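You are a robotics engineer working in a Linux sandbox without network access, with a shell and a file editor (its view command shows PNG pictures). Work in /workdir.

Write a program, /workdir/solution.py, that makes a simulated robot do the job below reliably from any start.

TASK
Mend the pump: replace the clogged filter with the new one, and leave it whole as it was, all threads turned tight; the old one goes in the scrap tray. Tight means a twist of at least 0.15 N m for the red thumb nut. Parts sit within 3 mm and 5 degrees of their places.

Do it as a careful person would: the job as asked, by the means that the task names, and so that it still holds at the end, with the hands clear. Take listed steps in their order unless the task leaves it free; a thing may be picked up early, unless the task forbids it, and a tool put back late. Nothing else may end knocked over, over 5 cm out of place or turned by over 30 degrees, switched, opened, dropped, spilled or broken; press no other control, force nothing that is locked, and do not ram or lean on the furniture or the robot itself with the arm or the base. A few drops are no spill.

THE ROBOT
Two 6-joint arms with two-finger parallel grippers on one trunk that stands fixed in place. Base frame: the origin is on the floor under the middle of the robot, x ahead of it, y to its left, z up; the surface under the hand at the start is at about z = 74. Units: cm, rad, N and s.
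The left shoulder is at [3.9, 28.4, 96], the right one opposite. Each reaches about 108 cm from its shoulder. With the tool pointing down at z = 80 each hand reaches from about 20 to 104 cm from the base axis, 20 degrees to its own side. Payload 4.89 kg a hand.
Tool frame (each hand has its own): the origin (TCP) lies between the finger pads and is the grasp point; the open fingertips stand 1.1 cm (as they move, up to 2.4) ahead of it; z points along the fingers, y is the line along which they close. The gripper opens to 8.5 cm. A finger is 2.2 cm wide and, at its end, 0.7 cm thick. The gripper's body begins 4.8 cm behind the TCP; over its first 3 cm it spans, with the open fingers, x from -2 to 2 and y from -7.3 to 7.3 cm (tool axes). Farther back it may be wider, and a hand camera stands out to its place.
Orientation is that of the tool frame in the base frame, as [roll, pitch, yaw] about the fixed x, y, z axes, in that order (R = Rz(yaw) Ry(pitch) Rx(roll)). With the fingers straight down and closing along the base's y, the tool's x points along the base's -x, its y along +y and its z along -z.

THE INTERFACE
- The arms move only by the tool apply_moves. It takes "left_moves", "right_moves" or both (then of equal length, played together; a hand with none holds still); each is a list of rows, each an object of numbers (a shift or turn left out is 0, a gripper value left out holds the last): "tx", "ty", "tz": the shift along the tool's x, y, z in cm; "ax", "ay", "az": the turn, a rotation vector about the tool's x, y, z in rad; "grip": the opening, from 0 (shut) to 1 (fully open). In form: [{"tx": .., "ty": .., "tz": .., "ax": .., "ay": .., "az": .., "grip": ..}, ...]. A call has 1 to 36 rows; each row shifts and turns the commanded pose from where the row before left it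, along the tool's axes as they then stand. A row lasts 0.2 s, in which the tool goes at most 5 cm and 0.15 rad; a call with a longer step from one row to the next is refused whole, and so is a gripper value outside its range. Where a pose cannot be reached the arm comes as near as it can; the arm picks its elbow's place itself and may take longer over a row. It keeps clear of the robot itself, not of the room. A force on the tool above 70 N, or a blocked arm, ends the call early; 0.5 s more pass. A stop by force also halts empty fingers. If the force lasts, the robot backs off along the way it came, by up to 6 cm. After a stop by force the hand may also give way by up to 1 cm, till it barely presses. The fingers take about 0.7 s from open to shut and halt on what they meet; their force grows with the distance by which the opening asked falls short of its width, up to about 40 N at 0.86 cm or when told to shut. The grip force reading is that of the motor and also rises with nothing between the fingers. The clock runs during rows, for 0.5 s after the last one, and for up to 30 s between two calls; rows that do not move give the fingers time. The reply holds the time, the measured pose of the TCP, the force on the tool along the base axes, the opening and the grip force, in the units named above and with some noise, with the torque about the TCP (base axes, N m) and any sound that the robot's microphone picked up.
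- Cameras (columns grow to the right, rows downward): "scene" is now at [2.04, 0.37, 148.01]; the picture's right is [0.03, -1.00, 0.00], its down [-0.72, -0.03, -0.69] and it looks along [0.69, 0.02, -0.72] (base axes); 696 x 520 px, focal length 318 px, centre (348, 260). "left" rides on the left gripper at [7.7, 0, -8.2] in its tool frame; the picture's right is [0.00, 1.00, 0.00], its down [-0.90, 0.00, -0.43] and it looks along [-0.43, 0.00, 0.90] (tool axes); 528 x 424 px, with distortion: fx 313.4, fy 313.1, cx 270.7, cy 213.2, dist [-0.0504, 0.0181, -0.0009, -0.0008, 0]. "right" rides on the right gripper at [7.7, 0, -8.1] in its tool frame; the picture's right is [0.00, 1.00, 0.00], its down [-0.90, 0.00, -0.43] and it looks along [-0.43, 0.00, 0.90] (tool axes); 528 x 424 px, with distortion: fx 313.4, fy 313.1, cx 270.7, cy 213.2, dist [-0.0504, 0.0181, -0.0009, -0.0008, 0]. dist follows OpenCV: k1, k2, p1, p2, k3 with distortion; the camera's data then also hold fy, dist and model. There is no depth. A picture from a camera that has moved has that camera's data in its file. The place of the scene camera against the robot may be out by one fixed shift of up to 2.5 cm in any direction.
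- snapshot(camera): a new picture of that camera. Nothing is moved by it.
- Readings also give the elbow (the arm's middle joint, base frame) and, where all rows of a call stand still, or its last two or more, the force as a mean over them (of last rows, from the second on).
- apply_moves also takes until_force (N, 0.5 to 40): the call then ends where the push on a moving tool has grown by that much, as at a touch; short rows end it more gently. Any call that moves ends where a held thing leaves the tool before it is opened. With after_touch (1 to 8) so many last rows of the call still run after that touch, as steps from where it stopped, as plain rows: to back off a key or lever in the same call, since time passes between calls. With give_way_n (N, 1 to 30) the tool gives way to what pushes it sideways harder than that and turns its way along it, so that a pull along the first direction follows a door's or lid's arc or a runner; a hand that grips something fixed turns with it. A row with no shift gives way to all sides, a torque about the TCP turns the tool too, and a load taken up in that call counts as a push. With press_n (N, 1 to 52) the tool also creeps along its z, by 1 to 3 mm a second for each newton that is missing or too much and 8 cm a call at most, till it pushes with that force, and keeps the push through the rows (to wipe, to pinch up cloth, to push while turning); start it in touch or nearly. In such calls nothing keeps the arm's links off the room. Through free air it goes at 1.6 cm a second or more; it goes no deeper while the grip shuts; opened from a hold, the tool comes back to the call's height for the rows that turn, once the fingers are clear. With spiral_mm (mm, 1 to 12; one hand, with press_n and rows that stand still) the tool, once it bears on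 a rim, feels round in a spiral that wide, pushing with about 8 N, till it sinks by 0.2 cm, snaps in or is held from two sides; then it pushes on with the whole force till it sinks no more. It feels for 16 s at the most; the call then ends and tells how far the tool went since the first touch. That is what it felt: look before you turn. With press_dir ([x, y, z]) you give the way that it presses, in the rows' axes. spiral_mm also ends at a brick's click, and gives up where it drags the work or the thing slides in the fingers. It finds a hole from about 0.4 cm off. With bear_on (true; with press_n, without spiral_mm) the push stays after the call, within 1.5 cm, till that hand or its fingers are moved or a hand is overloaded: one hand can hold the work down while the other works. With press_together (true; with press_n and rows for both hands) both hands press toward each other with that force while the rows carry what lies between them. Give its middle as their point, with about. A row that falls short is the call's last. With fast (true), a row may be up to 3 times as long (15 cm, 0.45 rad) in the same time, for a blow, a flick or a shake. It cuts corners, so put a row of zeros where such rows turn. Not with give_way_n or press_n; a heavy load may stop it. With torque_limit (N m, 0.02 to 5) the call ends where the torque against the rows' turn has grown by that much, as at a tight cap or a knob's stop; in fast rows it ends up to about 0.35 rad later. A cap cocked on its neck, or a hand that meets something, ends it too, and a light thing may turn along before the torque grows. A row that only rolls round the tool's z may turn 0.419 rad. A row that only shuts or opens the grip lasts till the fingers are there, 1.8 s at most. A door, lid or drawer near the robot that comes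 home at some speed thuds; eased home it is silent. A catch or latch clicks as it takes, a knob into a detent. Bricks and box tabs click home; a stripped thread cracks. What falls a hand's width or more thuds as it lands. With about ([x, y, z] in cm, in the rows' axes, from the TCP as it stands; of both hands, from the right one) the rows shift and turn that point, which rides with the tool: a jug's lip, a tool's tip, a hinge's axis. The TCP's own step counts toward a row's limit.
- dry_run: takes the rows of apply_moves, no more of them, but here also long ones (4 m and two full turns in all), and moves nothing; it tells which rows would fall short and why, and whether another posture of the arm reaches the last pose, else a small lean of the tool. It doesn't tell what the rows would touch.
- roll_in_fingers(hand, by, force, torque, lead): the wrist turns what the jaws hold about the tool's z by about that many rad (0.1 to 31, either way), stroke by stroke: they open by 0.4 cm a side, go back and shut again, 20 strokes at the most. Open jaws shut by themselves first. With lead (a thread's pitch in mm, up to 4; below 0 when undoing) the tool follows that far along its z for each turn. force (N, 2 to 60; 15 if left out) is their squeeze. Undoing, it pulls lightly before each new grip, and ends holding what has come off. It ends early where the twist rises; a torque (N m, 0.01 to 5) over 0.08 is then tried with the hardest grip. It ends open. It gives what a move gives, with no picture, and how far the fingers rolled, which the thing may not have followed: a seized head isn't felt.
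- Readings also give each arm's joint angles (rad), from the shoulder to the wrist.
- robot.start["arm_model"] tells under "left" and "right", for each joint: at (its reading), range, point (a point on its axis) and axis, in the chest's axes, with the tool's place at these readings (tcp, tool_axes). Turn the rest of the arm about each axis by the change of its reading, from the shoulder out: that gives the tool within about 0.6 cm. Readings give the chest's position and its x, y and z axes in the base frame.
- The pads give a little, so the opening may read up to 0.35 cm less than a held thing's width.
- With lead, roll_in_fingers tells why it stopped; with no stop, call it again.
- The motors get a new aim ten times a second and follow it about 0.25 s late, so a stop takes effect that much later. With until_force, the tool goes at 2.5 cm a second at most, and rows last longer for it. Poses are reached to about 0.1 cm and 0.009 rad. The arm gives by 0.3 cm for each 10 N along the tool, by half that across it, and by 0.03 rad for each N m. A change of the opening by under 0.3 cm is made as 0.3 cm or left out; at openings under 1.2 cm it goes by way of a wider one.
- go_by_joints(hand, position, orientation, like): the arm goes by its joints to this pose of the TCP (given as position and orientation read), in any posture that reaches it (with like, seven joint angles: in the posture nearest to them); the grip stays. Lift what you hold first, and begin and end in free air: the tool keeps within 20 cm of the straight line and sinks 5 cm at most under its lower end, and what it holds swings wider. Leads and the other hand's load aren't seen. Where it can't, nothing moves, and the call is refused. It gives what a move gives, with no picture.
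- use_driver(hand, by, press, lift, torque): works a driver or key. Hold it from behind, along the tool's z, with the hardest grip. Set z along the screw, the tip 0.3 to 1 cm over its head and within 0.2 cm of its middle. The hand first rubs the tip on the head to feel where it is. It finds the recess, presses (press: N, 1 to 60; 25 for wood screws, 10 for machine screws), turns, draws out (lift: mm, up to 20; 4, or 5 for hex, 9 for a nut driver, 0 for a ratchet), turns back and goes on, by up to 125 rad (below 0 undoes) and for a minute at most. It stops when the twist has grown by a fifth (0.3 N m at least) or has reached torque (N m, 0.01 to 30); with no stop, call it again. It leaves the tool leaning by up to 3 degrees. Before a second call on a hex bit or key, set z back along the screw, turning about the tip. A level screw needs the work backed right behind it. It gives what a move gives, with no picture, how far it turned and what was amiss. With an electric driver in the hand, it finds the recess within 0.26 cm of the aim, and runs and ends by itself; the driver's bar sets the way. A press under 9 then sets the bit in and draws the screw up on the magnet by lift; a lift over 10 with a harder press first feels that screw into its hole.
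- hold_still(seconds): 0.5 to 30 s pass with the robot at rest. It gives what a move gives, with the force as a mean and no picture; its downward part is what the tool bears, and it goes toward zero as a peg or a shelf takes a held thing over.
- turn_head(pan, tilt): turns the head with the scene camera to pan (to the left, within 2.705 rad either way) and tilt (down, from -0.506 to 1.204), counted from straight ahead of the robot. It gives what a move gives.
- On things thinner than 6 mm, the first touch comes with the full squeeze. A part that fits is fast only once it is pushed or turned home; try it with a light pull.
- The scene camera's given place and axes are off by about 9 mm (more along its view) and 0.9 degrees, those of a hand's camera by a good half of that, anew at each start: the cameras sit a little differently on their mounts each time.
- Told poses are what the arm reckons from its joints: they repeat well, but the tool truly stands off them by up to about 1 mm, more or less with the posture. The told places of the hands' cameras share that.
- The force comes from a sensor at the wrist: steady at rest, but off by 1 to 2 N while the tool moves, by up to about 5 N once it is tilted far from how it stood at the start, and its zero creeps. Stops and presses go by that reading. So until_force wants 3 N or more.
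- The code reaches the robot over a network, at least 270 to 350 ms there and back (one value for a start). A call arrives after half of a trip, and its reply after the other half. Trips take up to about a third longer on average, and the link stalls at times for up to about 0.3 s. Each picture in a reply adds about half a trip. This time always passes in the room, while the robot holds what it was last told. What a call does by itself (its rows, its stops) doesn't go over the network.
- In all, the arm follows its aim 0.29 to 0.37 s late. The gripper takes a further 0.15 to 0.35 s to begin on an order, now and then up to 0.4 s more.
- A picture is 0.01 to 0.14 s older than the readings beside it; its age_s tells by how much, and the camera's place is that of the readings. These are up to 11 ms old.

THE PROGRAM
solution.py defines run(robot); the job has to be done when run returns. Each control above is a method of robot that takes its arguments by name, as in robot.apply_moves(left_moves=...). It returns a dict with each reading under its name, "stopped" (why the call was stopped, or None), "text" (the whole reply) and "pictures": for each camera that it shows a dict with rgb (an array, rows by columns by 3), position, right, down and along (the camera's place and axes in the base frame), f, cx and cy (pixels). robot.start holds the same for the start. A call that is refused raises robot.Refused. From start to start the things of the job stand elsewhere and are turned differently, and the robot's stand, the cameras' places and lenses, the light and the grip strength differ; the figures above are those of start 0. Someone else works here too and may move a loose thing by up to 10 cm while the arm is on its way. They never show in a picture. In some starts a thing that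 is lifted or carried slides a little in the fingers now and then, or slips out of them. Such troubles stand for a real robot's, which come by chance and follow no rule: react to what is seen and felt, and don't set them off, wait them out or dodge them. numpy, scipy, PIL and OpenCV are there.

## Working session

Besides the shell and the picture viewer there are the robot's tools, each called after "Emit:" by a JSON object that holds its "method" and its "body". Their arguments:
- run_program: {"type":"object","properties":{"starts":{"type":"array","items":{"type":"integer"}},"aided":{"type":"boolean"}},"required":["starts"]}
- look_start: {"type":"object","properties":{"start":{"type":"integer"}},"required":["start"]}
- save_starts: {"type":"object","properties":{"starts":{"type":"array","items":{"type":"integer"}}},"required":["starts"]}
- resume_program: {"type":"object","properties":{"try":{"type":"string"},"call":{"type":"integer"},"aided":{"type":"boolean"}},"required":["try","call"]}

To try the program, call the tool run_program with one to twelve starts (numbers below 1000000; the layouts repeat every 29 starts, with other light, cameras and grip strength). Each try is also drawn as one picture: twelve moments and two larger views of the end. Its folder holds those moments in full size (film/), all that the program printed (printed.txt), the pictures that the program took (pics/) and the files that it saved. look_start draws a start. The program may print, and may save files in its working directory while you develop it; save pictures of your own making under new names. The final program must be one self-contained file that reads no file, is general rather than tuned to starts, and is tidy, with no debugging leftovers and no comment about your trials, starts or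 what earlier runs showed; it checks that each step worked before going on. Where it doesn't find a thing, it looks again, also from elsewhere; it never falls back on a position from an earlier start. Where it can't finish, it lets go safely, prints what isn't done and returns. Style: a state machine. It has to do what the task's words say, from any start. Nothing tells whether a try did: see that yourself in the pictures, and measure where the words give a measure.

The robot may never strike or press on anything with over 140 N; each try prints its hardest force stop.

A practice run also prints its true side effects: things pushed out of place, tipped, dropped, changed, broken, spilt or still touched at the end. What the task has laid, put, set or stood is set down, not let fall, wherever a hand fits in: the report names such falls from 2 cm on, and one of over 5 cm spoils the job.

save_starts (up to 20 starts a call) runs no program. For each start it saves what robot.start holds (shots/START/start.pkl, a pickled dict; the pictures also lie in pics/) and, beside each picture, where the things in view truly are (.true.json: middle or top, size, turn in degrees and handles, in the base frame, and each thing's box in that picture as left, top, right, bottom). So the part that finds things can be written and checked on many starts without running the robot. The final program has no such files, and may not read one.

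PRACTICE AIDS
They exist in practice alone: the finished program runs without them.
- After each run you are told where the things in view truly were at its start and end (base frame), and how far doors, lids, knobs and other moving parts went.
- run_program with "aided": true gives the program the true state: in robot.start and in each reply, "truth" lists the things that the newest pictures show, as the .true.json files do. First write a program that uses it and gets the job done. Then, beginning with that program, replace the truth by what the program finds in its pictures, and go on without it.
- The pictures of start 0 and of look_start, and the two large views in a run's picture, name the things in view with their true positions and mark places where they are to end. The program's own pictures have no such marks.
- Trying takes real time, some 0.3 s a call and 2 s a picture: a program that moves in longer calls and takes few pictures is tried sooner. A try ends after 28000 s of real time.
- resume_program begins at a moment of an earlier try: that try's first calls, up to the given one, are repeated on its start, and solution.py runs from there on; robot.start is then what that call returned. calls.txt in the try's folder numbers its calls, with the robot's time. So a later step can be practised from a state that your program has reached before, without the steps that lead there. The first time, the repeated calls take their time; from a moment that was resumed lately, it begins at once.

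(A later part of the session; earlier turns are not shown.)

View /workdir/v/a.png

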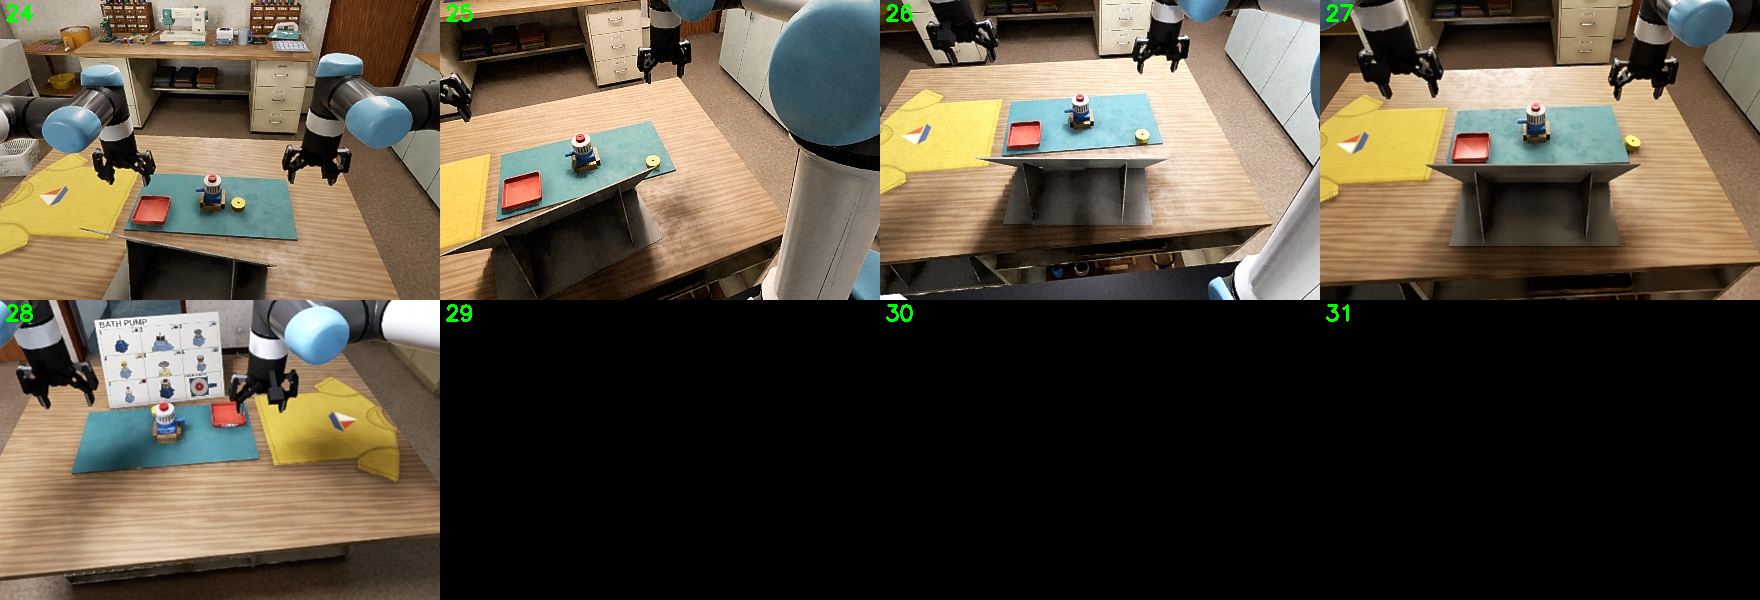

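```bash
cd /workdir; mkdir -p dev; cat > dev/base0.py <<'E'
import numpy as np, cv2, pickle
from scipy.spatial.transform import Rotation as Rot
DOWN = np.array([[-1.,0,0],[0,1,0],[0,0,-1]])
def Rz(a): return Rot.from_rotvec([0,0,a]).as_matrix()
def Ry(a): return Rot.from_rotvec([0,a,0]).as_matrix()
def Rx(a): return Rot.from_rotvec([a,0,0]).as_matrix()
class Arm:
    def __init__(s, robot, side):
        s.robot, s.side = robot, side
        s.take(robot.start)
    def take(s, r):
        s.r = r
        s.p = np.array(r[s.side+'_position']); s.R = Rot.from_euler('xyz', r[s.side+'_orientation']).as_matrix()
        return r
    def show(s, tag=''):
        r=s.r; h=s.side
        print(tag, 't',r['time_s'], r[h+'_position'], r[h+'_orientation'], 'F',r[h+'_force'],'T', r[h+'_wrist_torque'],'op', r[h+'_opening'], r[h+'_gripper_force'], 'q', r[h+'_joint angles'], r['stopped'], list(r['pictures']))
    def rows(s, rows, **kw):
        return s.take(s.robot.apply_moves(**{s.side+'_moves': rows}, **kw))
    def go(s, p, R=None, grip=None, step=4., **kw):
        R = s.R if R is None else R
        p = np.array(p, float)
        w = Rot.from_matrix(s.R.T@R).as_rotvec()
        n = int(max(1, np.ceil(np.linalg.norm(p-s.p)/step), np.ceil(np.linalg.norm(w)/0.14)))
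        rows=[]
        for i in range(n):
            Ri = s.R@Rot.from_rotvec(w*i/n).as_matrix()
            t = Ri.T@(p-s.p)/n
            row = dict(zip(('tx','ty','tz','ax','ay','az'), map(float, [*t, *(w/n)])))
            if grip is not None: row['grip']=grip
            rows.append(row)
        return s.rows(rows, **kw)
    def grip(s, cm):
        return s.rows([{'grip': cm/8.5}])
    def snap(s, name=None):
        r = s.take(s.robot.snapshot(camera=s.side))
        if name: pickle.dump(r, open(name+'.pkl','wb'))
        return r
def truth(r):
    T={}
    tr=r.get('truth')
    if isinstance(tr,dict): tr=tr.get('things',tr)
    for t in tr or []:
        if 'centre' in t: T[t['name']]=t
    return T
E
cat dev/base0.py > solution.py; cat >> solution.py <<'E'
def run(robot):
    print([m for m in dir(robot) if not m.startswith('_')])
    print(robot.start['truth'])
    a = Arm(robot,'left')
    a.go([88,2,103], Ry(-0.75)@DOWN); a.show(); print(a.r['text'])
    r=a.snap('a'); print(r['text']); print(r['truth'])
    for y in (8,-6):
        a.go([94,y,100], Ry(-0.75)@DOWN); a.show(); a.snap()
    a.go([79.5,2,105], DOWN); a.show(); a.snap('b')
    a.go([79.5,2,97], DOWN); a.show(); a.snap('c')
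    a.go([79.5,2,91], DOWN); a.show(); a.snap('d')
    a.go([70,2,91], DOWN); a.show(); a.snap('e')
    a.go([70,2,84], Ry(-0.6)@DOWN); a.show(); a.snap('f')
    a.go([72,2,80], Ry(-1.0)@DOWN); a.show(); a.snap('g')
    a.go([66,2,95], DOWN); a.show()
E
```

```text
(no output)
```

Emit:
{"method": "run_program", "body": {"starts": [9], "aided": true}}

```text
start 9: the program crashed; ended at 4 s after 2 calls; force stops 0; side effects: none; picture: runs/003_start9/film.png
truly, at the start (base frame, cm): intake plate middle [79.5, 2.0, 81.5], turned -90.0 degrees; new filter middle [82.0, 16.1, 76.0], turned 122.0 degrees; strainer cage middle [79.5, 2.0, 83.7], turned -90.0 degrees; red thumb nut middle [79.5, 2.0, 86.3], turned -90.0 degrees; clogged filter middle [79.5, 2.0, 83.0], turned -90.0 degrees; scrap tray top [85.5, -18.5, 75.3], turned -90.0 degrees; pump head middle [79.5, 0.5, 80.8], turned -90.0 degrees; scrap tray middle [85.5, -18.5, 76.0], turned -90.0 degrees
truly, at the end (base frame, cm): intake plate middle [79.5, 2.0, 81.5], turned -90.0 degrees; new filter middle [82.0, 16.1, 76.0], turned 122.0 degrees; strainer cage middle [79.5, 2.0, 83.7], turned -90.0 degrees; red thumb nut middle [79.5, 2.0, 86.3], turned -90.0 degrees; clogged filter middle [79.5, 2.0, 83.0], turned -90.0 degrees; scrap tray top [85.5, -18.5, 75.3], turned -90.0 degrees; pump head middle [79.5, 0.5, 80.8], turned -90.0 degrees; pump leaflet middle [105.6, -4.8, 87.3], turned -90.0 degrees; pump board middle [79.5, 2.0, 75.8], turned -90.0 degrees; scrap tray middle [85.5, -18.5, 76.0], turned -90.0 degrees
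{'name': 'new filter', 'centre': [82.0, 16.1, 76.0], 'size': [4.8, 4.7, 2.2], 'yaw': 122.0, 'tilt': 0, 'foot_top_z': [74.9, 77.1]}, {'name': 'strainer cage', 'centre': [79.5, 2.0, 83.7], 'size': [5.9, 5.8, 3.7], 'yaw': -90.0, 'tilt': 0, 'foot_top_z': [81.9, 85.6]}, {'name': 'red thumb nut', 'centre': [79.5, 2.0, 86.3], 'size': [3.0, 2.9, 1.4], 'yaw': -90.0, 'tilt': 0, 'foot_top_z': [85.6, 87.0]}, {'name': 'clogged filter', 'centre': [79.5, 2.0, 83.0], 'size': [4.8, 4.7, 2.2], 'yaw': -90.0, 'tilt': 0, 'foot_top_z': [81.9, 84.1]}, {'name': 'scrap tray', 'top': [85.5, -18.5, 75.3], 'size': [10.0, 10.0], 'yaw': -90.0}, {'name': 'pump head', 'centre': [79.5, 0.5, 80.8], 'size': [9.1, 6.2, 11.8], 'yaw': -90.0, 'tilt': 0, 'foot_top_z': [74.9, 86.7]}, {'name': 'scrap tray', 'centre': [85.5, -18.5, 76.0], 'size': [11.0, 11.0, 2.2], 'yaw': -90.0, 'tilt': 0, 'foot_top_z': [74.9, 77.1]}]
 t 3.1 [87.92, 2.0, 102.95] [3.138, 0.747, 3.136] F [1.2, -1.0, -0.3] T [0.1, 0.16, 0.02] op 8.52 0.0 q [0.372, 0.799, 0.0, 1.066, 2.578, 1.82, 0.276] None []
time_s: 3.1
left_position: [87.92, 2.0, 102.95]
left_orientation: [3.138, 0.747, 3.136]
left_force: [1.2, -1.0, -0.3]
left_wrist_torque: [0.1, 0.16, 0.02]
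left_opening: 8.52
left_gripper_force: 0.0
left_joint angles: [0.372, 0.799, 0.0, 1.066, 2.578, 1.82, 0.276]
left_elbow: [34.09, 30.19, 125.62]
right_position: [53.54, -16.63, 106.56]
right_orientation: [3.141, 0.0, -3.141]
right_force: [0.1, 0.0, 0.2]
right_wrist_torque: [-0.02, 0.02, 0.01]
right_opening: 8.52
right_gripper_force: 0.1
right_joint angles: [0.239, 0.089, 0.0, 1.677, 1.766, 1.571, 0.241]
right_elbow: [9.5, -40.4, 138.3]
left joints allow a turn about the tool's z of: [3.316, -2.793]
chest position: [-0.0, -0.04, 95.98]
chest axes: [[1.0, -0.0001, 0.0], [0.0001, 1.0, 0.0001], [0.0, -0.0001, 1.0]]
head pan, tilt: [-0.016, 0.728]
Traceback (most recent call last):
  File "solution.py", line 51, in run
    r=a.snap('a'); print(r['text']); print(r['truth'])
  File "solution.py", line 36, in snap
    r = s.take(s.robot.snapshot(camera=s.side))
  File "solution.py", line 13, in take
    s.p = np.array(r[s.side+'_position']); s.R = Rot.from_euler('xyz', r[s.side+'_orientation']).as_matrix()
                   ~^^^^^^^^^^^^^^^^^^^^
KeyError: 'left_position'
```

```bash
cd /workdir; sed -i 's/r = s.take(s.robot.snapshot(camera=s.side))/r = s.robot.snapshot(camera=s.side); r["pose"]=(s.p,s.R)/' dev/base0.py solution.py; sed -i "s/    print(robot.start\['truth'\])//; s/; print(a.r\['text'\])//; s/print(r\['truth'\])/print(list(r))/" solution.py; head -3 runs/003_start9/printed.txt | cut -c1-300
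```

```text
['Refused', 'start']
[{'name': 'intake plate', 'centre': [79.5, 2.0, 81.5], 'size': [6.0, 5.8, 0.8], 'yaw': -90.0, 'tilt': 0, 'foot_top_z': [81.1, 81.9]}, {'name': 'new filter', 'centre': [82.0, 16.1, 76.0], 'size': [4.8, 4.7, 2.2], 'yaw': 122.0, 'tilt': 0, 'foot_top_z': [74.9, 77.1]}, {'name': 'strainer cage', 'centre'
 t 3.1 [87.92, 2.0, 102.95] [3.138, 0.747, 3.136] F [1.2, -1.0, -0.3] T [0.1, 0.16, 0.02] op 8.52 0.0 q [0.372, 0.799, 0.0, 1.066, 2.578, 1.82, 0.276] None []
```

Emit:
{"method": "run_program", "body": {"starts": [9], "aided": true}}

```text
start 9: the program ran to its end; ended at 27 s after 19 calls; force stops 0; side effects: none; picture: runs/004_start9/film.png
truly, at the start (base frame, cm): intake plate middle [79.5, 2.0, 81.5], turned -90.0 degrees; new filter middle [82.0, 16.1, 76.0], turned 122.0 degrees; strainer cage middle [79.5, 2.0, 83.7], turned -90.0 degrees; red thumb nut middle [79.5, 2.0, 86.3], turned -90.0 degrees; clogged filter middle [79.5, 2.0, 83.0], turned -90.0 degrees; scrap tray top [85.5, -18.5, 75.3], turned -90.0 degrees; pump head middle [79.5, 0.5, 80.8], turned -90.0 degrees; scrap tray middle [85.5, -18.5, 76.0], turned -90.0 degrees
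truly, at the end (base frame, cm): intake plate middle [79.5, 2.0, 81.5], turned -90.0 degrees; new filter middle [82.0, 16.1, 76.0], turned 122.0 degrees; metal screen middle [79.5, 2.0, 84.7], turned -90.0 degrees; strainer cage middle [79.5, 2.0, 83.7], turned -90.0 degrees; red thumb nut middle [79.5, 2.0, 86.3], turned -90.0 degrees; clogged filter middle [79.5, 2.0, 83.0], turned -90.0 degrees; scrap tray top [85.5, -18.5, 75.3], turned -90.0 degrees; pump head middle [79.5, 0.5, 80.8], turned -90.0 degrees; pump board middle [79.5, 2.0, 75.8], turned -90.0 degrees; scrap tray middle [85.5, -18.5, 76.0], turned -90.0 degrees; pump leaflet middle [105.6, -4.8, 87.3], turned -90.0 degrees
['Refused', 'start']
 t 3.1 [87.92, 2.0, 102.95] [3.138, 0.747, 3.136] F [1.2, -1.0, -0.3] T [0.1, 0.16, 0.02] op 8.52 0.0 q [0.372, 0.799, 0.0, 1.066, 2.578, 1.82, 0.276] None []
taken
['stopped', 'text', 'taken', 'truth', 'pictures', 'pose']
 t 5.2 [94.05, 7.98, 100.07] [-3.135, 0.754, -3.131] F [0.4, -2.0, -0.8] T [0.22, -0.02, 0.12] op 8.52 0.1 q [0.274, 0.894, 0.0, 0.977, 2.608, 1.758, 0.209] None []
 t 8.6 [93.99, -5.86, 99.96] [3.138, 0.751, 3.136] F [1.2, -0.8, -0.5] T [0.08, 0.13, 0.01] op 8.52 0.0 q [0.433, 1.122, 0.0, 0.532, 2.356, 1.862, 0.323] None []
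 t 12.3 [79.52, 1.9, 105.0] [-3.142, 0.002, 3.14] F [0.8, 0.5, -0.2] T [-0.06, 0.13, -0.01] op 8.52 0.2 q [0.339, 0.939, 0.0, 0.424, 1.365, 1.571, 0.337] None []
 t 14.4 [79.48, 1.97, 96.99] [-3.142, 0.002, 3.14] F [0.0, 0.2, 0.2] T [-0.04, 0.01, 0.0] op 8.52 0.1 q [0.339, 0.902, 0.0, 0.698, 1.602, 1.571, 0.337] None []
 t 16.4 [79.38, 1.98, 90.93] [-3.141, -0.007, -3.135] F [0.3, -0.4, 0.6] T [0.07, 0.04, -0.01] op 8.52 0.1 q [0.337, 0.927, 0.0, 0.805, 1.724, 1.569, 0.344] None []
 t 18.6 [70.03, 2.07, 91.01] [3.141, 0.002, 3.14] F [0.1, -0.3, 0.0] T [0.07, 0.03, 0.0] op 8.52 0.0 q [0.379, 0.7, 0.0, 1.218, 1.92, 1.571, 0.379] None []
 t 21.2 [69.98, 2.02, 83.97] [-3.14, 0.597, 3.14] F [1.0, -0.9, -0.4] T [0.11, 0.12, 0.05] op 8.52 0.2 q [0.459, 0.723, 0.0, 1.686, 2.958, 1.82, 0.386] None []
 t 23.4 [72.02, 1.99, 80.04] [-3.138, 1.0, -3.14] F [1.6, -2.0, -0.3] T [0.18, 0.11, 0.16] op 8.52 0.0 q [0.496, 0.977, 0.0, 1.686, 3.604, 1.981, 0.284] None []
 t 26.5 [65.97, 1.97, 95.03] [3.14, 0.005, -3.141] F [0.6, -0.4, -0.8] T [0.06, 0.09, -0.01] op 8.52 0.1 q [0.403, 0.586, 0.0, 1.302, 1.894, 1.574, 0.403] None []
```

```bash
cd /workdir; ls -R runs/004_start9 | tr '\n' ' '; cat runs/004_start9/calls.txt | head -5; cat > dev/mont.py <<'E'
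import sys,cv2,numpy as np
# usage: mont.py out cols scale files[:x0,y0,x1,y1]...
out,cols,sc=sys.argv[1],int(sys.argv[2]),float(sys.argv[3])
ims=[]
for f in sys.argv[4:]:
    crop=None
    if ':' in f: f,c=f.split(':'); crop=list(map(int,c.split(',')))
    im=cv2.imread(f)
    if crop: im=im[crop[1]:crop[3],crop[0]:crop[2]]
    im=cv2.resize(im,None,fx=sc,fy=sc,interpolation=cv2.INTER_CUBIC if sc>1 else cv2.INTER_AREA)
    cv2.putText(im,f.replace('runs/','').replace('/pics','')[:-4],(3,12),0,0.4,(0,255,0),1)
    ims.append(im)
h=max(i.shape[0] for i in ims); w=max(i.shape[1] for i in ims)
rows=-(-len(ims)//cols)
M=np.zeros((rows*h,cols*w,3),np.uint8)
for k,im in enumerate(ims): M[k//cols*h:k//cols*h+im.shape[0],k%cols*w:k%cols*w+im.shape[1]]=im
cv2.imwrite(out,M)
E
P=runs/004_start9/pics; python3 dev/mont.py v/a.png 2 1.8 $(ls $P/*left.png | sed -n '2p;4p'); python3 dev/mont.py v/b.png 3 1 $(ls $P/*left.png | tail -6)
```

```text
runs/004_start9: a.pkl b.pkl c.pkl calls.txt d.pkl e.pkl f.pkl film film.png g.pkl pics printed.txt solution.py  runs/004_start9/film: 00_0s.png 01_0s.png 02_5s.png 03_5s.png 04_12s.png 05_12s.png 06_19s.png 07_19s.png 08_24s.png 09_24s.png 10_27s.png 11_27s.png  runs/004_start9/pics: 000_left.json 000_left.png 000_right.json 000_right.png 000_scene.json 000_scene.png 002_left.json 002_left.png 005_left.json 005_left.png 007_left.json 007_left.png 010_left.json 010_left.png 012_left.json 012_left.png 014_left.json 014_left.png 017_left.json 017_left.png 019_left.json 019_left.png 021_left.json 021_left.png 1 3.1 s apply_moves
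2 3.4 s snapshot
3 5.2 s apply_moves
4 5.6 s snapshot
5 8.6 s apply_moves
```

View /workdir/v/a.png

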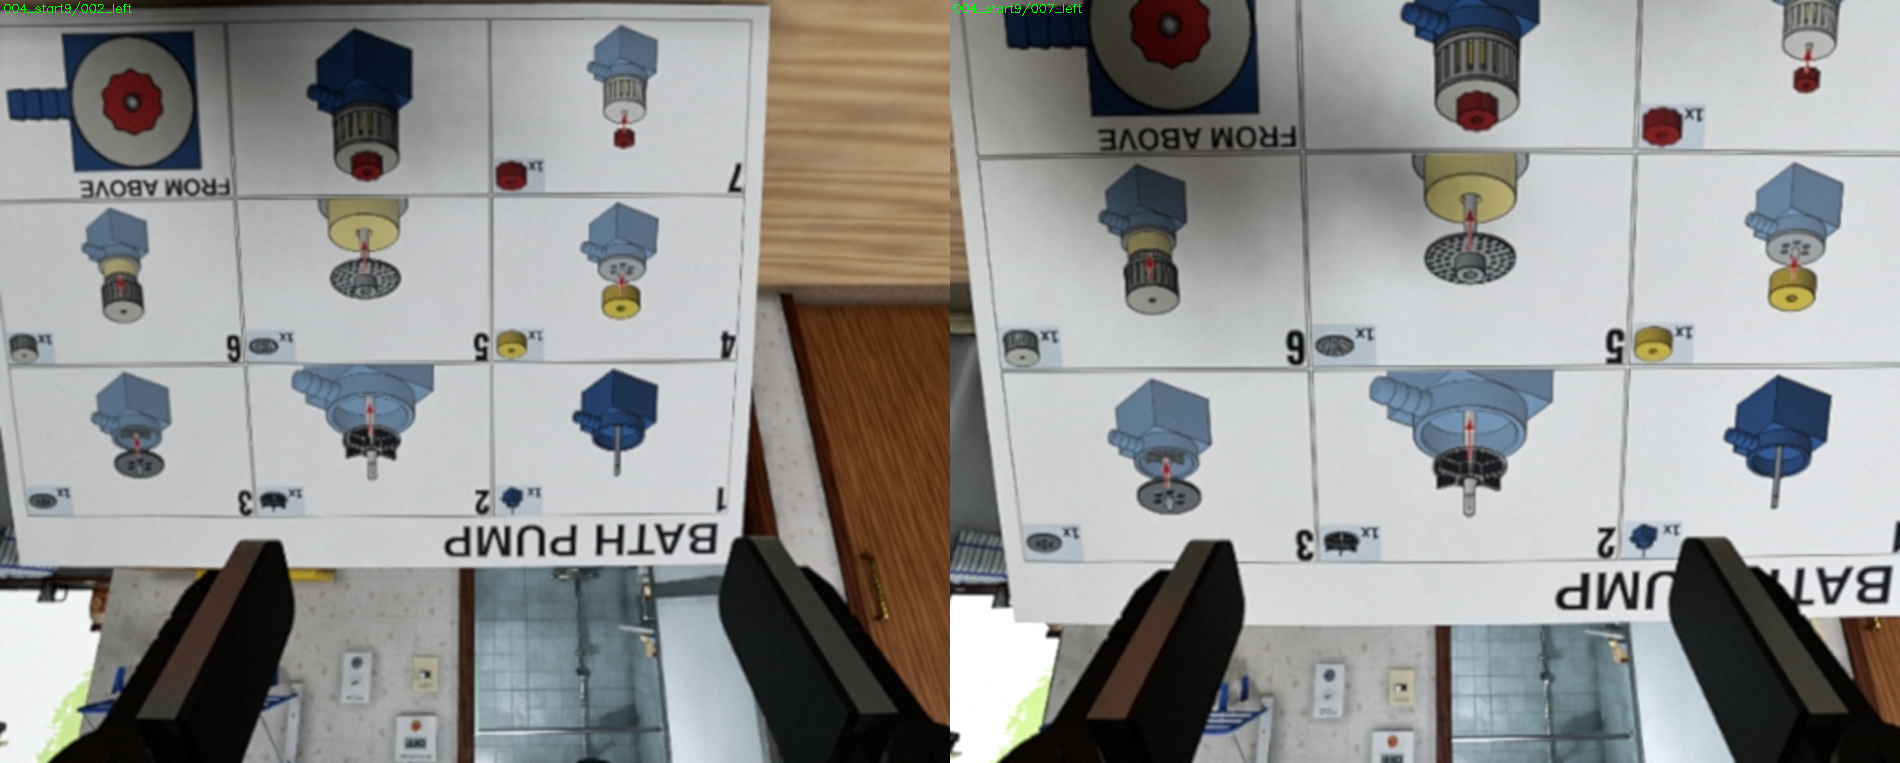

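View /workdir/v/b.png

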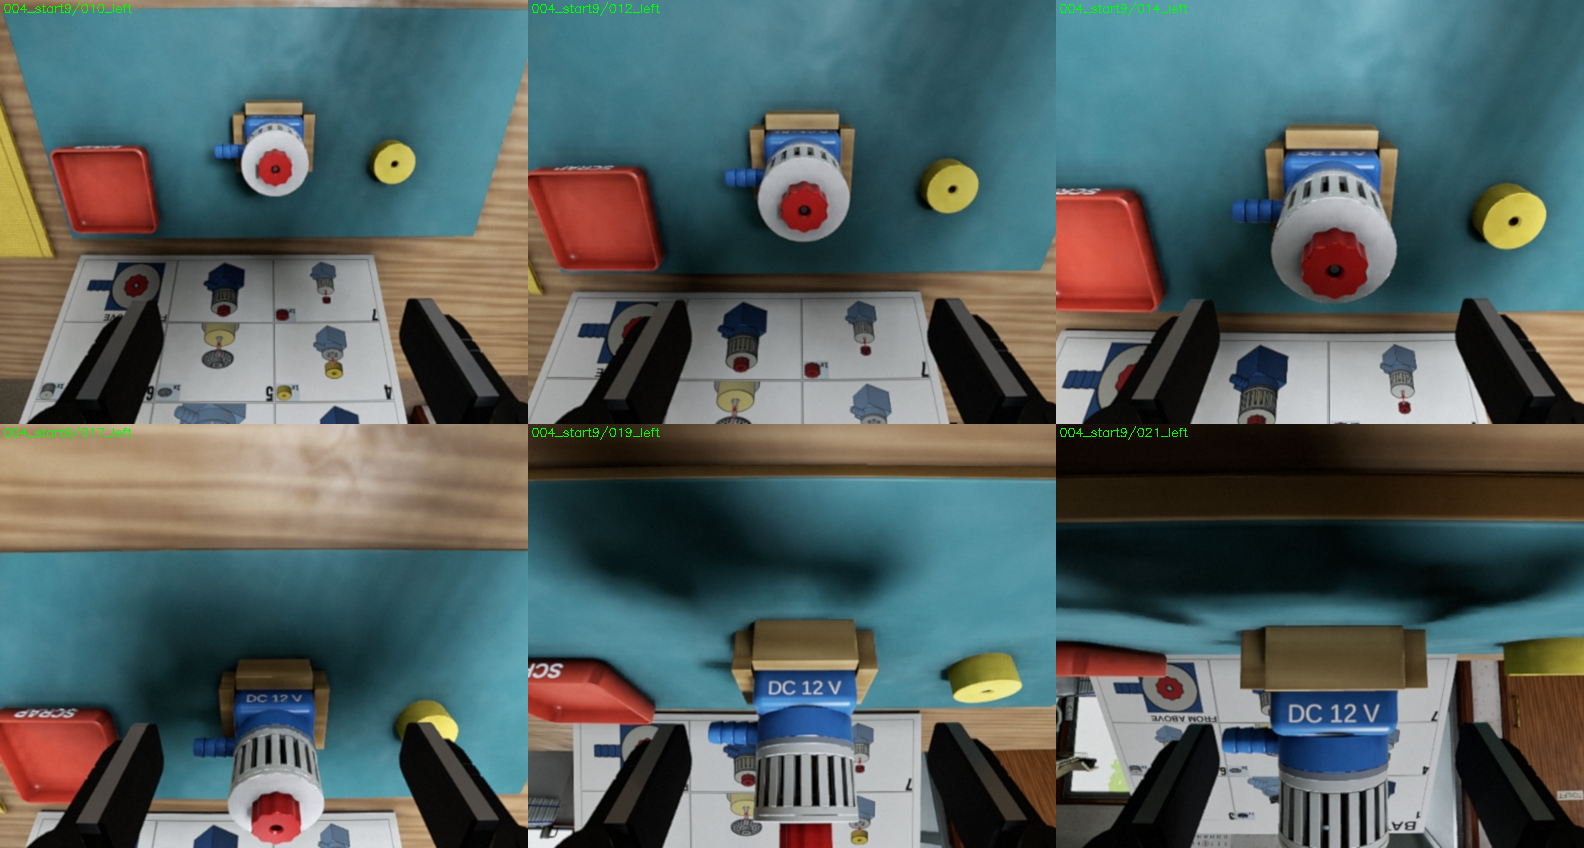

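```bash
cd /workdir; sed -i "s/, 'q', r\[h+'_joint angles'\], r\['stopped'\], list(r\['pictures'\]))/, r['stopped'] or '')/" dev/base0.py; cat >> dev/base0.py <<'E'
def extra(r):
    return ' | '.join(l for l in r['text'].split('\n') if not l.startswith(('left_','right_','chest','head','time_s')))
def tr(a, *names):
    T=truth(a.snap())
    for n in names:
        if n in T: print('   ',n,T[n]['centre'],T[n]['size'],T[n]['yaw'],T[n]['tilt'],T[n]['foot_top_z'])
E
cat dev/base0.py > solution.py; cat >> solution.py <<'E'
def run(robot):
    a = Arm(robot,'right')
    a.go([78,-16,100], DOWN); a.show('m')
    a.take(robot.hold_still(seconds=1)); a.show('hold')
    a.rows([{}]); a.show('zero')
    a.rows([{},{}]); a.show('zero')
    for i in range(4):
        a.rows([{'tx':0.03}]); a.show('tx.03')
    for i in range(4):
        a.rows([{'tx':-0.03}]); a.show('tx-.03')
    for i in range(3):
        a.rows([{'ty':0.03}]); a.show('ty.03')
    for i in range(3):
        a.rows([{'ty':-0.03}]); a.show('ty-.03')
    a.go([78,-16,79], DOWN); a.show('m')
    for w in (8.5,7,5.8,4.7,3,1.4,0):
        a.grip(w)
        a.go([78,-16,75.5], DOWN, step=0.1, until_force=4); a.show(f'touch {w}')
        a.take(robot.hold_still(seconds=0.5)); a.show('hold')
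        a.go([78,-16,78], DOWN)
    print(extra(a.r))
    a.go([78,-16,93], DOWN, grip=0.55)
    a.go([75.5,-2,93], DOWN); a.go([75.5,-2,90], DOWN); a.go([75.5,-2,88.1], DOWN, step=0.5); a.show('at nut')
    for i in range(3):
        a.take(robot.roll_in_fingers(hand='right',by=-6.28,lead=-1.0)); a.show('roll'); print(extra(a.r))
        tr(a,'red thumb nut','strainer cage','pump head')
E
```

```text
(no output)
```

Emit:
{"method": "run_program", "body": {"starts": [0], "aided": true}}

```text
start 0: the program ran to its end; ended at 207 s after 57 calls; force stops 0; side effects: none; picture: runs/005_start0/film.png
truly, at the start (base frame, cm): intake plate middle [75.5, -2.0, 81.5], turned 90.0 degrees; new filter middle [65.0, -25.9, 76.0], turned -9.0 degrees; strainer cage middle [75.5, -2.0, 83.7], turned 90.0 degrees; red thumb nut middle [75.5, -2.0, 86.3], turned 90.0 degrees; scrap tray top [69.5, 18.5, 75.3], turned 90.0 degrees; pump leaflet middle [44.4, 8.3, 87.3], turned 85.0 degrees; scrap tray middle [69.5, 18.5, 76.0], turned 90.0 degrees; pump head middle [75.5, -0.6, 80.8], turned 90.0 degrees; pump board middle [75.5, -2.0, 75.8], turned 90.0 degrees
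truly, at the end (base frame, cm): intake plate middle [75.5, -2.0, 81.5], turned 91.0 degrees; new filter middle [65.0, -25.9, 76.0], turned -9.0 degrees; strainer cage middle [75.4, -2.0, 83.7], turned 92.0 degrees; red thumb nut middle [75.5, -2.0, 86.6], turned 94.0 degrees; clogged filter middle [75.5, -2.0, 83.0], turned 91.0 degrees; scrap tray top [69.5, 18.5, 75.3], turned 90.0 degrees; pump head middle [75.5, -0.6, 80.8], turned 91.0 degrees; pump board middle [75.5, -2.0, 75.8], turned 90.0 degrees; scrap tray middle [69.5, 18.5, 76.0], turned 90.0 degrees; pump leaflet middle [44.4, 8.3, 87.3], turned 85.0 degrees; folded green t-shirt middle [44.1, -12.5, 59.6], turned -179.0 degrees; folded blue t-shirt middle [44.4, -12.3, 57.5], turned 179.0 degrees
141, 0.0, 3.141] F [-0.4, -0.1, 0.8] T [-0.01, -0.09, 0.01] op 4.73 0.1 
touch 3 t 65.1 [78.01, -16.01, 77.27] [-3.141, 0.0, 3.141] F [-0.3, -0.1, 1.2] T [0.01, -0.09, 0.01] op 3.05 0.1 stopped in row 11 (right hand): the force on the tool changed by as much as was asked; the commanded pose now lies on the row's line, as far along as the tool got
hold t 66.4 [78.01, -16.01, 77.27] [-3.141, 0.0, 3.141] F [-0.4, 0.1, 0.8] T [-0.03, -0.1, 0.01] op 3.05 0.0 
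touch 1.4 t 72.1 [78.01, -16.01, 77.32] [-3.141, 0.0, 3.141] F [-0.6, 0.1, 1.2] T [-0.01, -0.14, -0.02] op 1.44 0.1 stopped in row 10 (right hand): the force on the tool changed by as much as was asked; the commanded pose now lies on the row's line, as far along as the tool got
hold t 73.4 [78.01, -16.01, 77.32] [-3.141, 0.0, 3.141] F [-0.5, -0.2, 0.9] T [0.03, -0.11, -0.02] op 1.44 0.1 
touch 0 t 79.1 [77.99, -15.94, 77.3] [-3.141, 0.0, 3.141] F [-0.1, 0.1, 1.6] T [0.0, -0.08, 0.02] op 0.0 30.0 stopped in row 11 (right hand): the force on the tool changed by as much as was asked; the commanded pose now lies on the row's line, as far along as the tool got
hold t 80.4 [77.99, -15.94, 77.3] [-3.141, 0.0, 3.141] F [-0.8, 0.2, 1.1] T [-0.04, -0.13, 0.01] op 0.0 28.4 
right joints allow a turn about the tool's z of: [2.793, -3.142]
at nut t 88.0 [75.5, -1.98, 88.02] [3.14, 0.0, -3.138] F [-0.2, 0.3, 0.9] T [-0.06, -0.04, 0.0] op 4.68 0.0 
roll t 127.9 [75.52, -2.04, 88.15] [-3.14, -0.007, 3.135] F [-0.3, -0.6, 0.1] T [0.07, -0.03, 0.0] op 4.49 0.0 
fingers rolled: -6.283 | strokes: 4
    red thumb nut [75.5, -2.0, 86.4] [3.0, 2.9, 1.4] 93.0 0 [85.7, 87.1]
    strainer cage [75.5, -2.0, 83.7] [5.9, 5.8, 3.7] 91.0 0 [81.9, 85.6]
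    pump head [75.5, -0.6, 80.8] [9.1, 6.2, 11.8] 91.0 0 [74.9, 86.7]
roll t 167.2 [75.6, -2.04, 88.34] [-3.13, -0.007, 3.129] F [-0.6, -0.3, 0.0] T [0.03, -0.1, -0.01] op 4.49 0.0 
fingers rolled: -6.283 | strokes: 4
    red thumb nut [75.5, -2.0, 86.5] [3.0, 2.9, 1.4] 93.0 0 [85.8, 87.2]
    strainer cage [75.4, -2.0, 83.7] [5.9, 5.8, 3.7] 92.0 0 [81.9, 85.6]
    pump head [75.5, -0.6, 80.8] [9.1, 6.2, 11.8] 91.0 0 [74.9, 86.7]
roll t 206.7 [75.53, -1.98, 88.62] [-3.117, -0.009, 3.129] F [-0.3, 0.1, 0.1] T [-0.01, -0.05, 0.0] op 4.49 0.1 
fingers rolled: -6.283 | strokes: 4
    red thumb nut [75.5, -2.0, 86.6] [3.0, 2.9, 1.4] 94.0 0 [85.9, 87.3]
    strainer cage [75.4, -2.0, 83.7] [5.9, 5.8, 3.7] 92.0 0 [81.9, 85.6]
    pump head [75.5, -0.6, 80.8] [9.1, 6.2, 11.8] 91.0 0 [74.9, 86.7]
```

```bash
cd /workdir; head -34 runs/005_start0/printed.txt | cut -c1-135
```

```text
m t 2.4 [77.98, -15.94, 99.98] [-3.14, -0.004, -3.141] F [-0.8, -0.5, 0.4] T [0.07, -0.15, 0.0] op 8.52 0.0 
hold t 4.2 [77.97, -15.97, 99.99] [-3.141, 0.0, 3.141] F [-0.5, -0.4, 0.1] T [0.05, -0.09, 0.0] op 8.52 0.0 
zero t 5.4 [77.97, -15.97, 99.99] [-3.141, 0.0, 3.141] F [-0.6, -0.4, 0.3] T [0.06, -0.09, 0.0] op 8.52 0.2 
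zero t 6.7 [77.97, -15.97, 99.99] [-3.141, 0.0, 3.141] F [-0.6, -0.5, 0.2] T [0.08, -0.09, -0.01] op 8.52 0.0 
tx.03 t 7.9 [77.97, -15.97, 99.99] [-3.141, 0.0, 3.141] F [-0.8, -0.3, 0.1] T [0.04, -0.12, 0.0] op 8.52 0.0 
tx.03 t 9.0 [77.97, -15.97, 99.99] [-3.141, 0.0, 3.141] F [-0.8, -0.3, 0.3] T [0.03, -0.13, -0.01] op 8.52 0.1 
tx.03 t 10.2 [77.97, -15.97, 99.99] [-3.141, 0.0, 3.141] F [-0.6, -0.4, 0.3] T [0.06, -0.09, -0.01] op 8.52 0.0 
tx.03 t 11.3 [77.86, -15.96, 100.0] [-3.141, 0.0, 3.141] F [-0.7, -0.4, 0.7] T [0.06, -0.12, 0.01] op 8.52 0.0 
tx-.03 t 12.5 [77.86, -15.97, 100.0] [-3.141, 0.0, 3.141] F [-0.7, -0.3, 0.9] T [0.03, -0.1, 0.01] op 8.52 0.0 
tx-.03 t 13.8 [77.91, -15.96, 100.02] [-3.141, 0.0, 3.141] F [-1.2, 0.1, 0.9] T [-0.02, -0.19, 0.01] op 8.52 0.1 
tx-.03 t 14.9 [77.93, -15.99, 100.01] [-3.141, 0.0, 3.141] F [-0.7, -0.3, 0.6] T [0.03, -0.1, 0.02] op 8.52 0.0 
tx-.03 t 16.0 [77.93, -15.98, 100.01] [-3.141, 0.0, 3.141] F [-1.1, -0.3, 0.9] T [0.02, -0.17, 0.02] op 8.52 0.2 
ty.03 t 17.2 [77.93, -15.98, 100.01] [-3.141, 0.0, 3.141] F [-1.0, -0.2, 0.4] T [0.01, -0.15, 0.0] op 8.52 0.0 
ty.03 t 18.5 [77.93, -15.98, 100.01] [-3.141, 0.0, 3.141] F [-0.8, -0.3, 0.5] T [0.03, -0.12, 0.01] op 8.52 0.0 
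ty.03 t 19.7 [77.93, -15.98, 100.01] [-3.141, 0.0, 3.141] F [-0.9, -0.4, 0.7] T [0.04, -0.12, 0.02] op 8.52 0.1 
ty-.03 t 20.8 [77.93, -15.98, 100.01] [-3.141, 0.0, 3.141] F [-0.8, -0.2, 0.6] T [0.02, -0.13, 0.02] op 8.52 0.0 
ty-.03 t 22.0 [77.93, -15.98, 100.01] [-3.141, 0.0, 3.141] F [-1.0, -0.1, 0.7] T [0.0, -0.14, 0.01] op 8.52 0.1 
ty-.03 t 23.2 [77.93, -15.98, 100.01] [-3.141, 0.0, 3.141] F [-0.8, -0.1, 0.7] T [-0.01, -0.11, 0.01] op 8.52 0.1 
m t 25.4 [78.01, -16.01, 78.96] [-3.141, -0.002, 3.141] F [-0.3, -0.2, 0.9] T [0.03, -0.09, -0.01] op 8.52 0.0 
touch 8.5 t 34.2 [78.07, -16.0, 75.99] [-3.141, 0.0, 3.141] F [0.0, 0.0, 1.2] T [-0.01, -0.04, 0.04] op 8.52 0.2 stopped in row 34 (rig
hold t 35.6 [78.07, -16.0, 75.99] [-3.141, 0.0, 3.141] F [0.0, -0.1, 0.9] T [0.0, -0.03, 0.01] op 8.52 0.0 
touch 7 t 42.9 [77.96, -15.99, 76.53] [-3.141, 0.0, 3.141] F [0.0, 0.1, 1.1] T [-0.02, -0.04, 0.01] op 7.03 0.0 stopped in row 18 (righ
hold t 44.3 [77.96, -15.99, 76.53] [-3.141, 0.0, 3.141] F [0.0, -0.1, 0.6] T [0.01, -0.01, -0.01] op 7.03 0.3 
touch 5.8 t 50.6 [78.02, -16.02, 76.82] [-3.141, 0.0, 3.141] F [-0.6, 0.2, 0.9] T [-0.05, -0.11, 0.02] op 5.83 0.1 stopped in row 14 (r
hold t 51.9 [78.02, -16.02, 76.82] [-3.141, 0.0, 3.141] F [-0.7, 0.2, 0.5] T [-0.06, -0.09, 0.01] op 5.83 0.1 
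touch 4.7 t 58.1 [78.01, -16.01, 77.05] [-3.141, 0.0, 3.141] F [-0.4, 0.1, 1.4] T [-0.03, -0.1, 0.02] op 4.73 0.1 stopped in row 13 (ri
hold t 59.4 [78.01, -16.01, 77.05] [-3.141, 0.0, 3.141] F [-0.4, -0.1, 0.8] T [-0.01, -0.09, 0.01] op 4.73 0.1 
touch 3 t 65.1 [78.01, -16.01, 77.27] [-3.141, 0.0, 3.141] F [-0.3, -0.1, 1.2] T [0.01, -0.09, 0.01] op 3.05 0.1 stopped in row 11 (rig
hold t 66.4 [78.01, -16.01, 77.27] [-3.141, 0.0, 3.141] F [-0.4, 0.1, 0.8] T [-0.03, -0.1, 0.01] op 3.05 0.0 
touch 1.4 t 72.1 [78.01, -16.01, 77.32] [-3.141, 0.0, 3.141] F [-0.6, 0.1, 1.2] T [-0.01, -0.14, -0.02] op 1.44 0.1 stopped in row 10 (
hold t 73.4 [78.01, -16.01, 77.32] [-3.141, 0.0, 3.141] F [-0.5, -0.2, 0.9] T [0.03, -0.11, -0.02] op 1.44 0.1 
touch 0 t 79.1 [77.99, -15.94, 77.3] [-3.141, 0.0, 3.141] F [-0.1, 0.1, 1.6] T [0.0, -0.08, 0.02] op 0.0 30.0 stopped in row 11 (right 
hold t 80.4 [77.99, -15.94, 77.3] [-3.141, 0.0, 3.141] F [-0.8, 0.2, 1.1] T [-0.04, -0.13, 0.01] op 0.0 28.4 
right joints allow a turn about the tool's z of: [2.793, -3.142]
```

```bash
cd /workdir; cat > dev/base1.py <<'E'
import numpy as np, cv2, pickle
from scipy.spatial.transform import Rotation as Rot
DOWN = np.array([[-1.,0,0],[0,1,0],[0,0,-1]])
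def Rz(a): return Rot.from_rotvec([0,0,a]).as_matrix()
def Ry(a): return Rot.from_rotvec([0,a,0]).as_matrix()
def Rx(a): return Rot.from_rotvec([a,0,0]).as_matrix()
def tip(w): return 2.42-5.715+np.sqrt(5.715**2-(w/2-0.6)**2)
class Arm:
    def __init__(s, robot, side):
        s.robot, s.side = robot, side
        s.take(robot.start if side+'_position' in robot.start else robot.hold_still(seconds=0.5)); s.sync()
    def sync(s): s.cp, s.cR = s.p.copy(), s.R.copy()
    def take(s, r):
        s.r = r
        s.p = np.array(r[s.side+'_position']); s.R = Rot.from_euler('xyz', r[s.side+'_orientation']).as_matrix()
        return r
    def show(s, tag=''):
        r=s.r; h=s.side
        print(tag, 't',r['time_s'], r[h+'_position'], np.round(Rot.from_matrix(s.R@DOWN).as_euler('zyx')[::-1],3), 'F',r[h+'_force'],'T', r[h+'_wrist_torque'],'op', r[h+'_opening'], r[h+'_gripper_force'], (r['stopped'] or '')[:110], extra(r)[:200] if not r['stopped'] else '')
    def rows(s, rows, **kw):
        r = s.take(s.robot.apply_moves(**{s.side+'_moves': rows}, **kw))
        for w in rows:
            s.cp = s.cp+s.cR@np.array([w.get(k,0) for k in ('tx','ty','tz')]); s.cR = s.cR@Rot.from_rotvec([w.get(k,0) for k in ('ax','ay','az')]).as_matrix()
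        if r['stopped'] or 'press_n' in kw:
            if 'until_force' in kw: s.cp[2]=s.p[2]
            else: s.sync()
        return r
    def go(s, p, R=None, grip=None, step=4., **kw):
        R = s.cR if R is None else R
        p = np.array(p, float)
        w = Rot.from_matrix(s.cR.T@R).as_rotvec()
        n = int(max(1, np.ceil(np.linalg.norm(p-s.cp)/step), np.ceil(np.linalg.norm(w)/0.14)))
        rows=[]
        for i in range(n):
            Ri = s.cR@Rot.from_rotvec(w*i/n).as_matrix()
            t = Ri.T@(p-s.cp)/n
            row = dict(zip(('tx','ty','tz','ax','ay','az'), map(float, [*t, *(w/n)])))
            if grip is not None: row['grip']=grip/8.5
            rows.append(row)
        return s.rows(rows, **kw)
    def z(s, z, **kw): return s.go([*s.cp[:2], z], **kw)
    def grip(s, cm):
        return s.rows([{'grip': cm/8.5}])
    def snap(s, name=None):
        r = s.robot.snapshot(camera=s.side); r["pose"]=(s.p,s.R)
        if name: pickle.dump(r, open(name+'.pkl','wb'))
        return r
def truth(r):
    return {t['name']:t for t in r.get('truth') or [] if 'centre' in t}
def extra(r):
    return ' | '.join(l for l in r['text'].split('\n') if not l.startswith(('left_','right_','chest','head','time_s','left joints','right joints')))
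def tr(a, *names, save=None):
    T=truth(a.snap(save))
    for n in names:
        if n in T: print('   ',n,T[n]['centre'],T[n]['size'],T[n]['yaw'],T[n]['tilt'],T[n]['foot_top_z'])
    return T
NUT,CAGE,SCREEN,OLD,NEW,HEAD='red thumb nut','strainer cage','metal screen','clogged filter','new filter','pump head'
E
cat dev/base1.py > solution.py; cat >> solution.py <<'E'
def run(robot):
    a = Arm(robot,'right')
    a.go([75.5,-2,100], DOWN, grip=4); a.z(90); a.z(88.15, step=0.5); a.show('at nut')
    a.rows([{'az':0.39}]*6); a.show('pre')
    n=14; d=0.4039
    for i in range(13):
        a.rows([{'grip':2.5/8.5}]+[{'az':-d}]*n); a.show('turn')
        if i in (1,5) or i>6:
            a.rows([{'tz':-0.1}]*4); a.show('pull'); tr(a,NUT,HEAD)
            a.rows([{'tz':0.1}]*3)
        else: a.rows([{'tz':-0.09}])
        a.rows([{'grip':4/8.5}]+[{'az':d}]*n)
        T=tr(a,NUT)
        if i>3 and T[NUT]['centre'][2]<86.3+0.09*(i+1)-0.16: break
E
```

```text
(no output)
```

Emit:
{"method": "run_program", "body": {"starts": [0], "aided": true}}

```text
start 0: the program ran to its end; ended at 113 s after 48 calls; force stops 0; side effects: none; picture: runs/006_start0/film.png
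truly, at the start (base frame, cm): intake plate middle [75.5, -2.0, 81.5], turned 90.0 degrees; new filter middle [65.0, -25.9, 76.0], turned -9.0 degrees; strainer cage middle [75.5, -2.0, 83.7], turned 90.0 degrees; red thumb nut middle [75.5, -2.0, 86.3], turned 90.0 degrees; scrap tray top [69.5, 18.5, 75.3], turned 90.0 degrees; pump leaflet middle [44.4, 8.3, 87.3], turned 85.0 degrees; scrap tray middle [69.5, 18.5, 76.0], turned 90.0 degrees; pump head middle [75.5, -0.6, 80.8], turned 90.0 degrees; pump board middle [75.5, -2.0, 75.8], turned 90.0 degrees
truly, at the end (base frame, cm): intake plate middle [75.5, -2.0, 81.5], turned 91.0 degrees; new filter middle [65.0, -25.9, 76.0], turned -9.0 degrees; strainer cage middle [75.5, -2.0, 83.7], turned 91.0 degrees; red thumb nut middle [75.5, -2.0, 86.9], turned 126.0 degrees; clogged filter middle [75.5, -2.0, 83.0], turned 91.0 degrees; scrap tray top [69.5, 18.5, 75.3], turned 90.0 degrees; pump head middle [75.4, -0.5, 80.8], turned 91.0 degrees; pump board middle [75.5, -2.0, 75.8], turned 90.0 degrees; scrap tray middle [69.5, 18.5, 76.0], turned 90.0 degrees; pump leaflet middle [44.4, 8.3, 87.3], turned 85.0 degrees; folded green t-shirt middle [44.1, -12.5, 59.6], turned -179.0 degrees
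2.000e-03  0.000e+00 -2.969e+00] F [0.0, -0.1, -3.6] T [-0.01, -0.02, -0.01] op 3.0 19.4  
    red thumb nut [75.5, -2.0, 86.6] [3.0, 2.9, 1.4] 18.0 0 [85.9, 87.3]
    pump head [75.5, -0.6, 81.0] [9.1, 6.2, 11.8] 91.0 0 [75.1, 86.9]
    red thumb nut [75.5, -2.0, 86.5] [3.0, 2.9, 1.4] 18.0 0 [85.8, 87.2]
turn t 36.3 [75.48, -2.04, 88.48] [-0.004  0.    -2.964] F [0.0, 0.2, 3.2] T [-0.12, -0.11, -0.04] op 2.95 19.4  
    red thumb nut [75.5, -2.0, 86.6] [3.0, 2.9, 1.4] -18.0 0 [85.9, 87.3]
turn t 47.0 [75.47, -2.06, 88.61] [ 4.000e-03  1.000e-03 -2.967e+00] F [-0.6, -0.5, 3.1] T [0.04, -0.07, -0.04] op 3.0 17.8  
    red thumb nut [75.5, -2.0, 86.7] [3.0, 2.9, 1.4] -54.0 0 [86.0, 87.4]
turn t 57.3 [75.48, -2.04, 88.7] [ 4.000e-03  1.000e-03 -2.967e+00] F [0.1, -0.7, 3.4] T [0.02, -0.02, -0.04] op 2.95 19.0  
    red thumb nut [75.5, -2.0, 86.7] [3.0, 2.9, 1.4] -90.0 0 [86.0, 87.4]
turn t 68.0 [75.48, -2.06, 88.75] [ 0.003  0.003 -2.969] F [-1.2, -0.6, 2.8] T [0.07, -0.12, -0.05] op 3.0 17.1  
pull t 69.7 [75.46, -2.08, 88.92] [ 1.000e-03  2.000e-03 -2.973e+00] F [-0.3, 0.1, -4.1] T [-0.03, -0.06, -0.02] op 3.0 17.0  
    red thumb nut [75.5, -2.0, 87.0] [3.0, 2.9, 1.4] -127.0 0 [86.3, 87.7]
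    pump head [75.4, -0.6, 81.0] [9.1, 6.2, 11.8] 91.0 0 [75.1, 86.9]
    red thumb nut [75.5, -2.0, 86.8] [3.0, 2.9, 1.4] -127.0 0 [86.1, 87.5]
turn t 81.1 [75.49, -2.01, 88.82] [ 4.000e-03 -1.000e-03 -2.969e+00] F [-1.2, 0.2, 3.1] T [0.01, -0.18, -0.03] op 2.95 19.0  
    red thumb nut [75.5, -2.0, 86.9] [3.0, 2.9, 1.4] -163.0 0 [86.2, 87.6]
turn t 91.6 [75.47, -2.03, 88.83] [-1.000e-03  2.000e-03 -2.969e+00] F [-0.3, 0.2, 0.5] T [-0.06, -0.04, -0.02] op 2.95 19.0  
pull t 93.3 [75.46, -2.06, 89.29] [-1.000e-03  2.000e-03 -2.971e+00] F [-0.2, -0.1, 0.4] T [-0.01, -0.04, -0.02] op 2.95 19.0  
    red thumb nut [75.5, -2.0, 87.3] [3.0, 2.9, 1.4] 161.0 0 [86.6, 88.0]
    pump head [75.4, -0.5, 80.8] [9.1, 6.2, 11.8] 91.0 0 [74.9, 86.7]
    red thumb nut [75.5, -2.0, 86.9] [3.0, 2.9, 1.4] 162.0 0 [86.2, 87.6]
turn t 104.7 [75.5, -2.04, 88.95] [ 1.000e-03  2.000e-03 -2.969e+00] F [-0.4, 0.2, 0.3] T [-0.03, -0.06, -0.02] op 3.0 18.0  
pull t 106.5 [75.47, -2.04, 89.39] [ 1.000e-03  2.000e-03 -2.971e+00] F [-0.4, -0.3, 0.1] T [0.04, -0.07, -0.03] op 3.0 18.3  
    red thumb nut [75.5, -2.0, 87.3] [3.0, 2.9, 1.4] 126.0 0 [86.6, 88.0]
    pump head [75.4, -0.5, 80.8] [9.1, 6.2, 11.8] 91.0 0 [74.9, 86.7]
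    red thumb nut [75.5, -2.0, 86.9] [3.0, 2.9, 1.4] 126.0 0 [86.2, 87.6]
```

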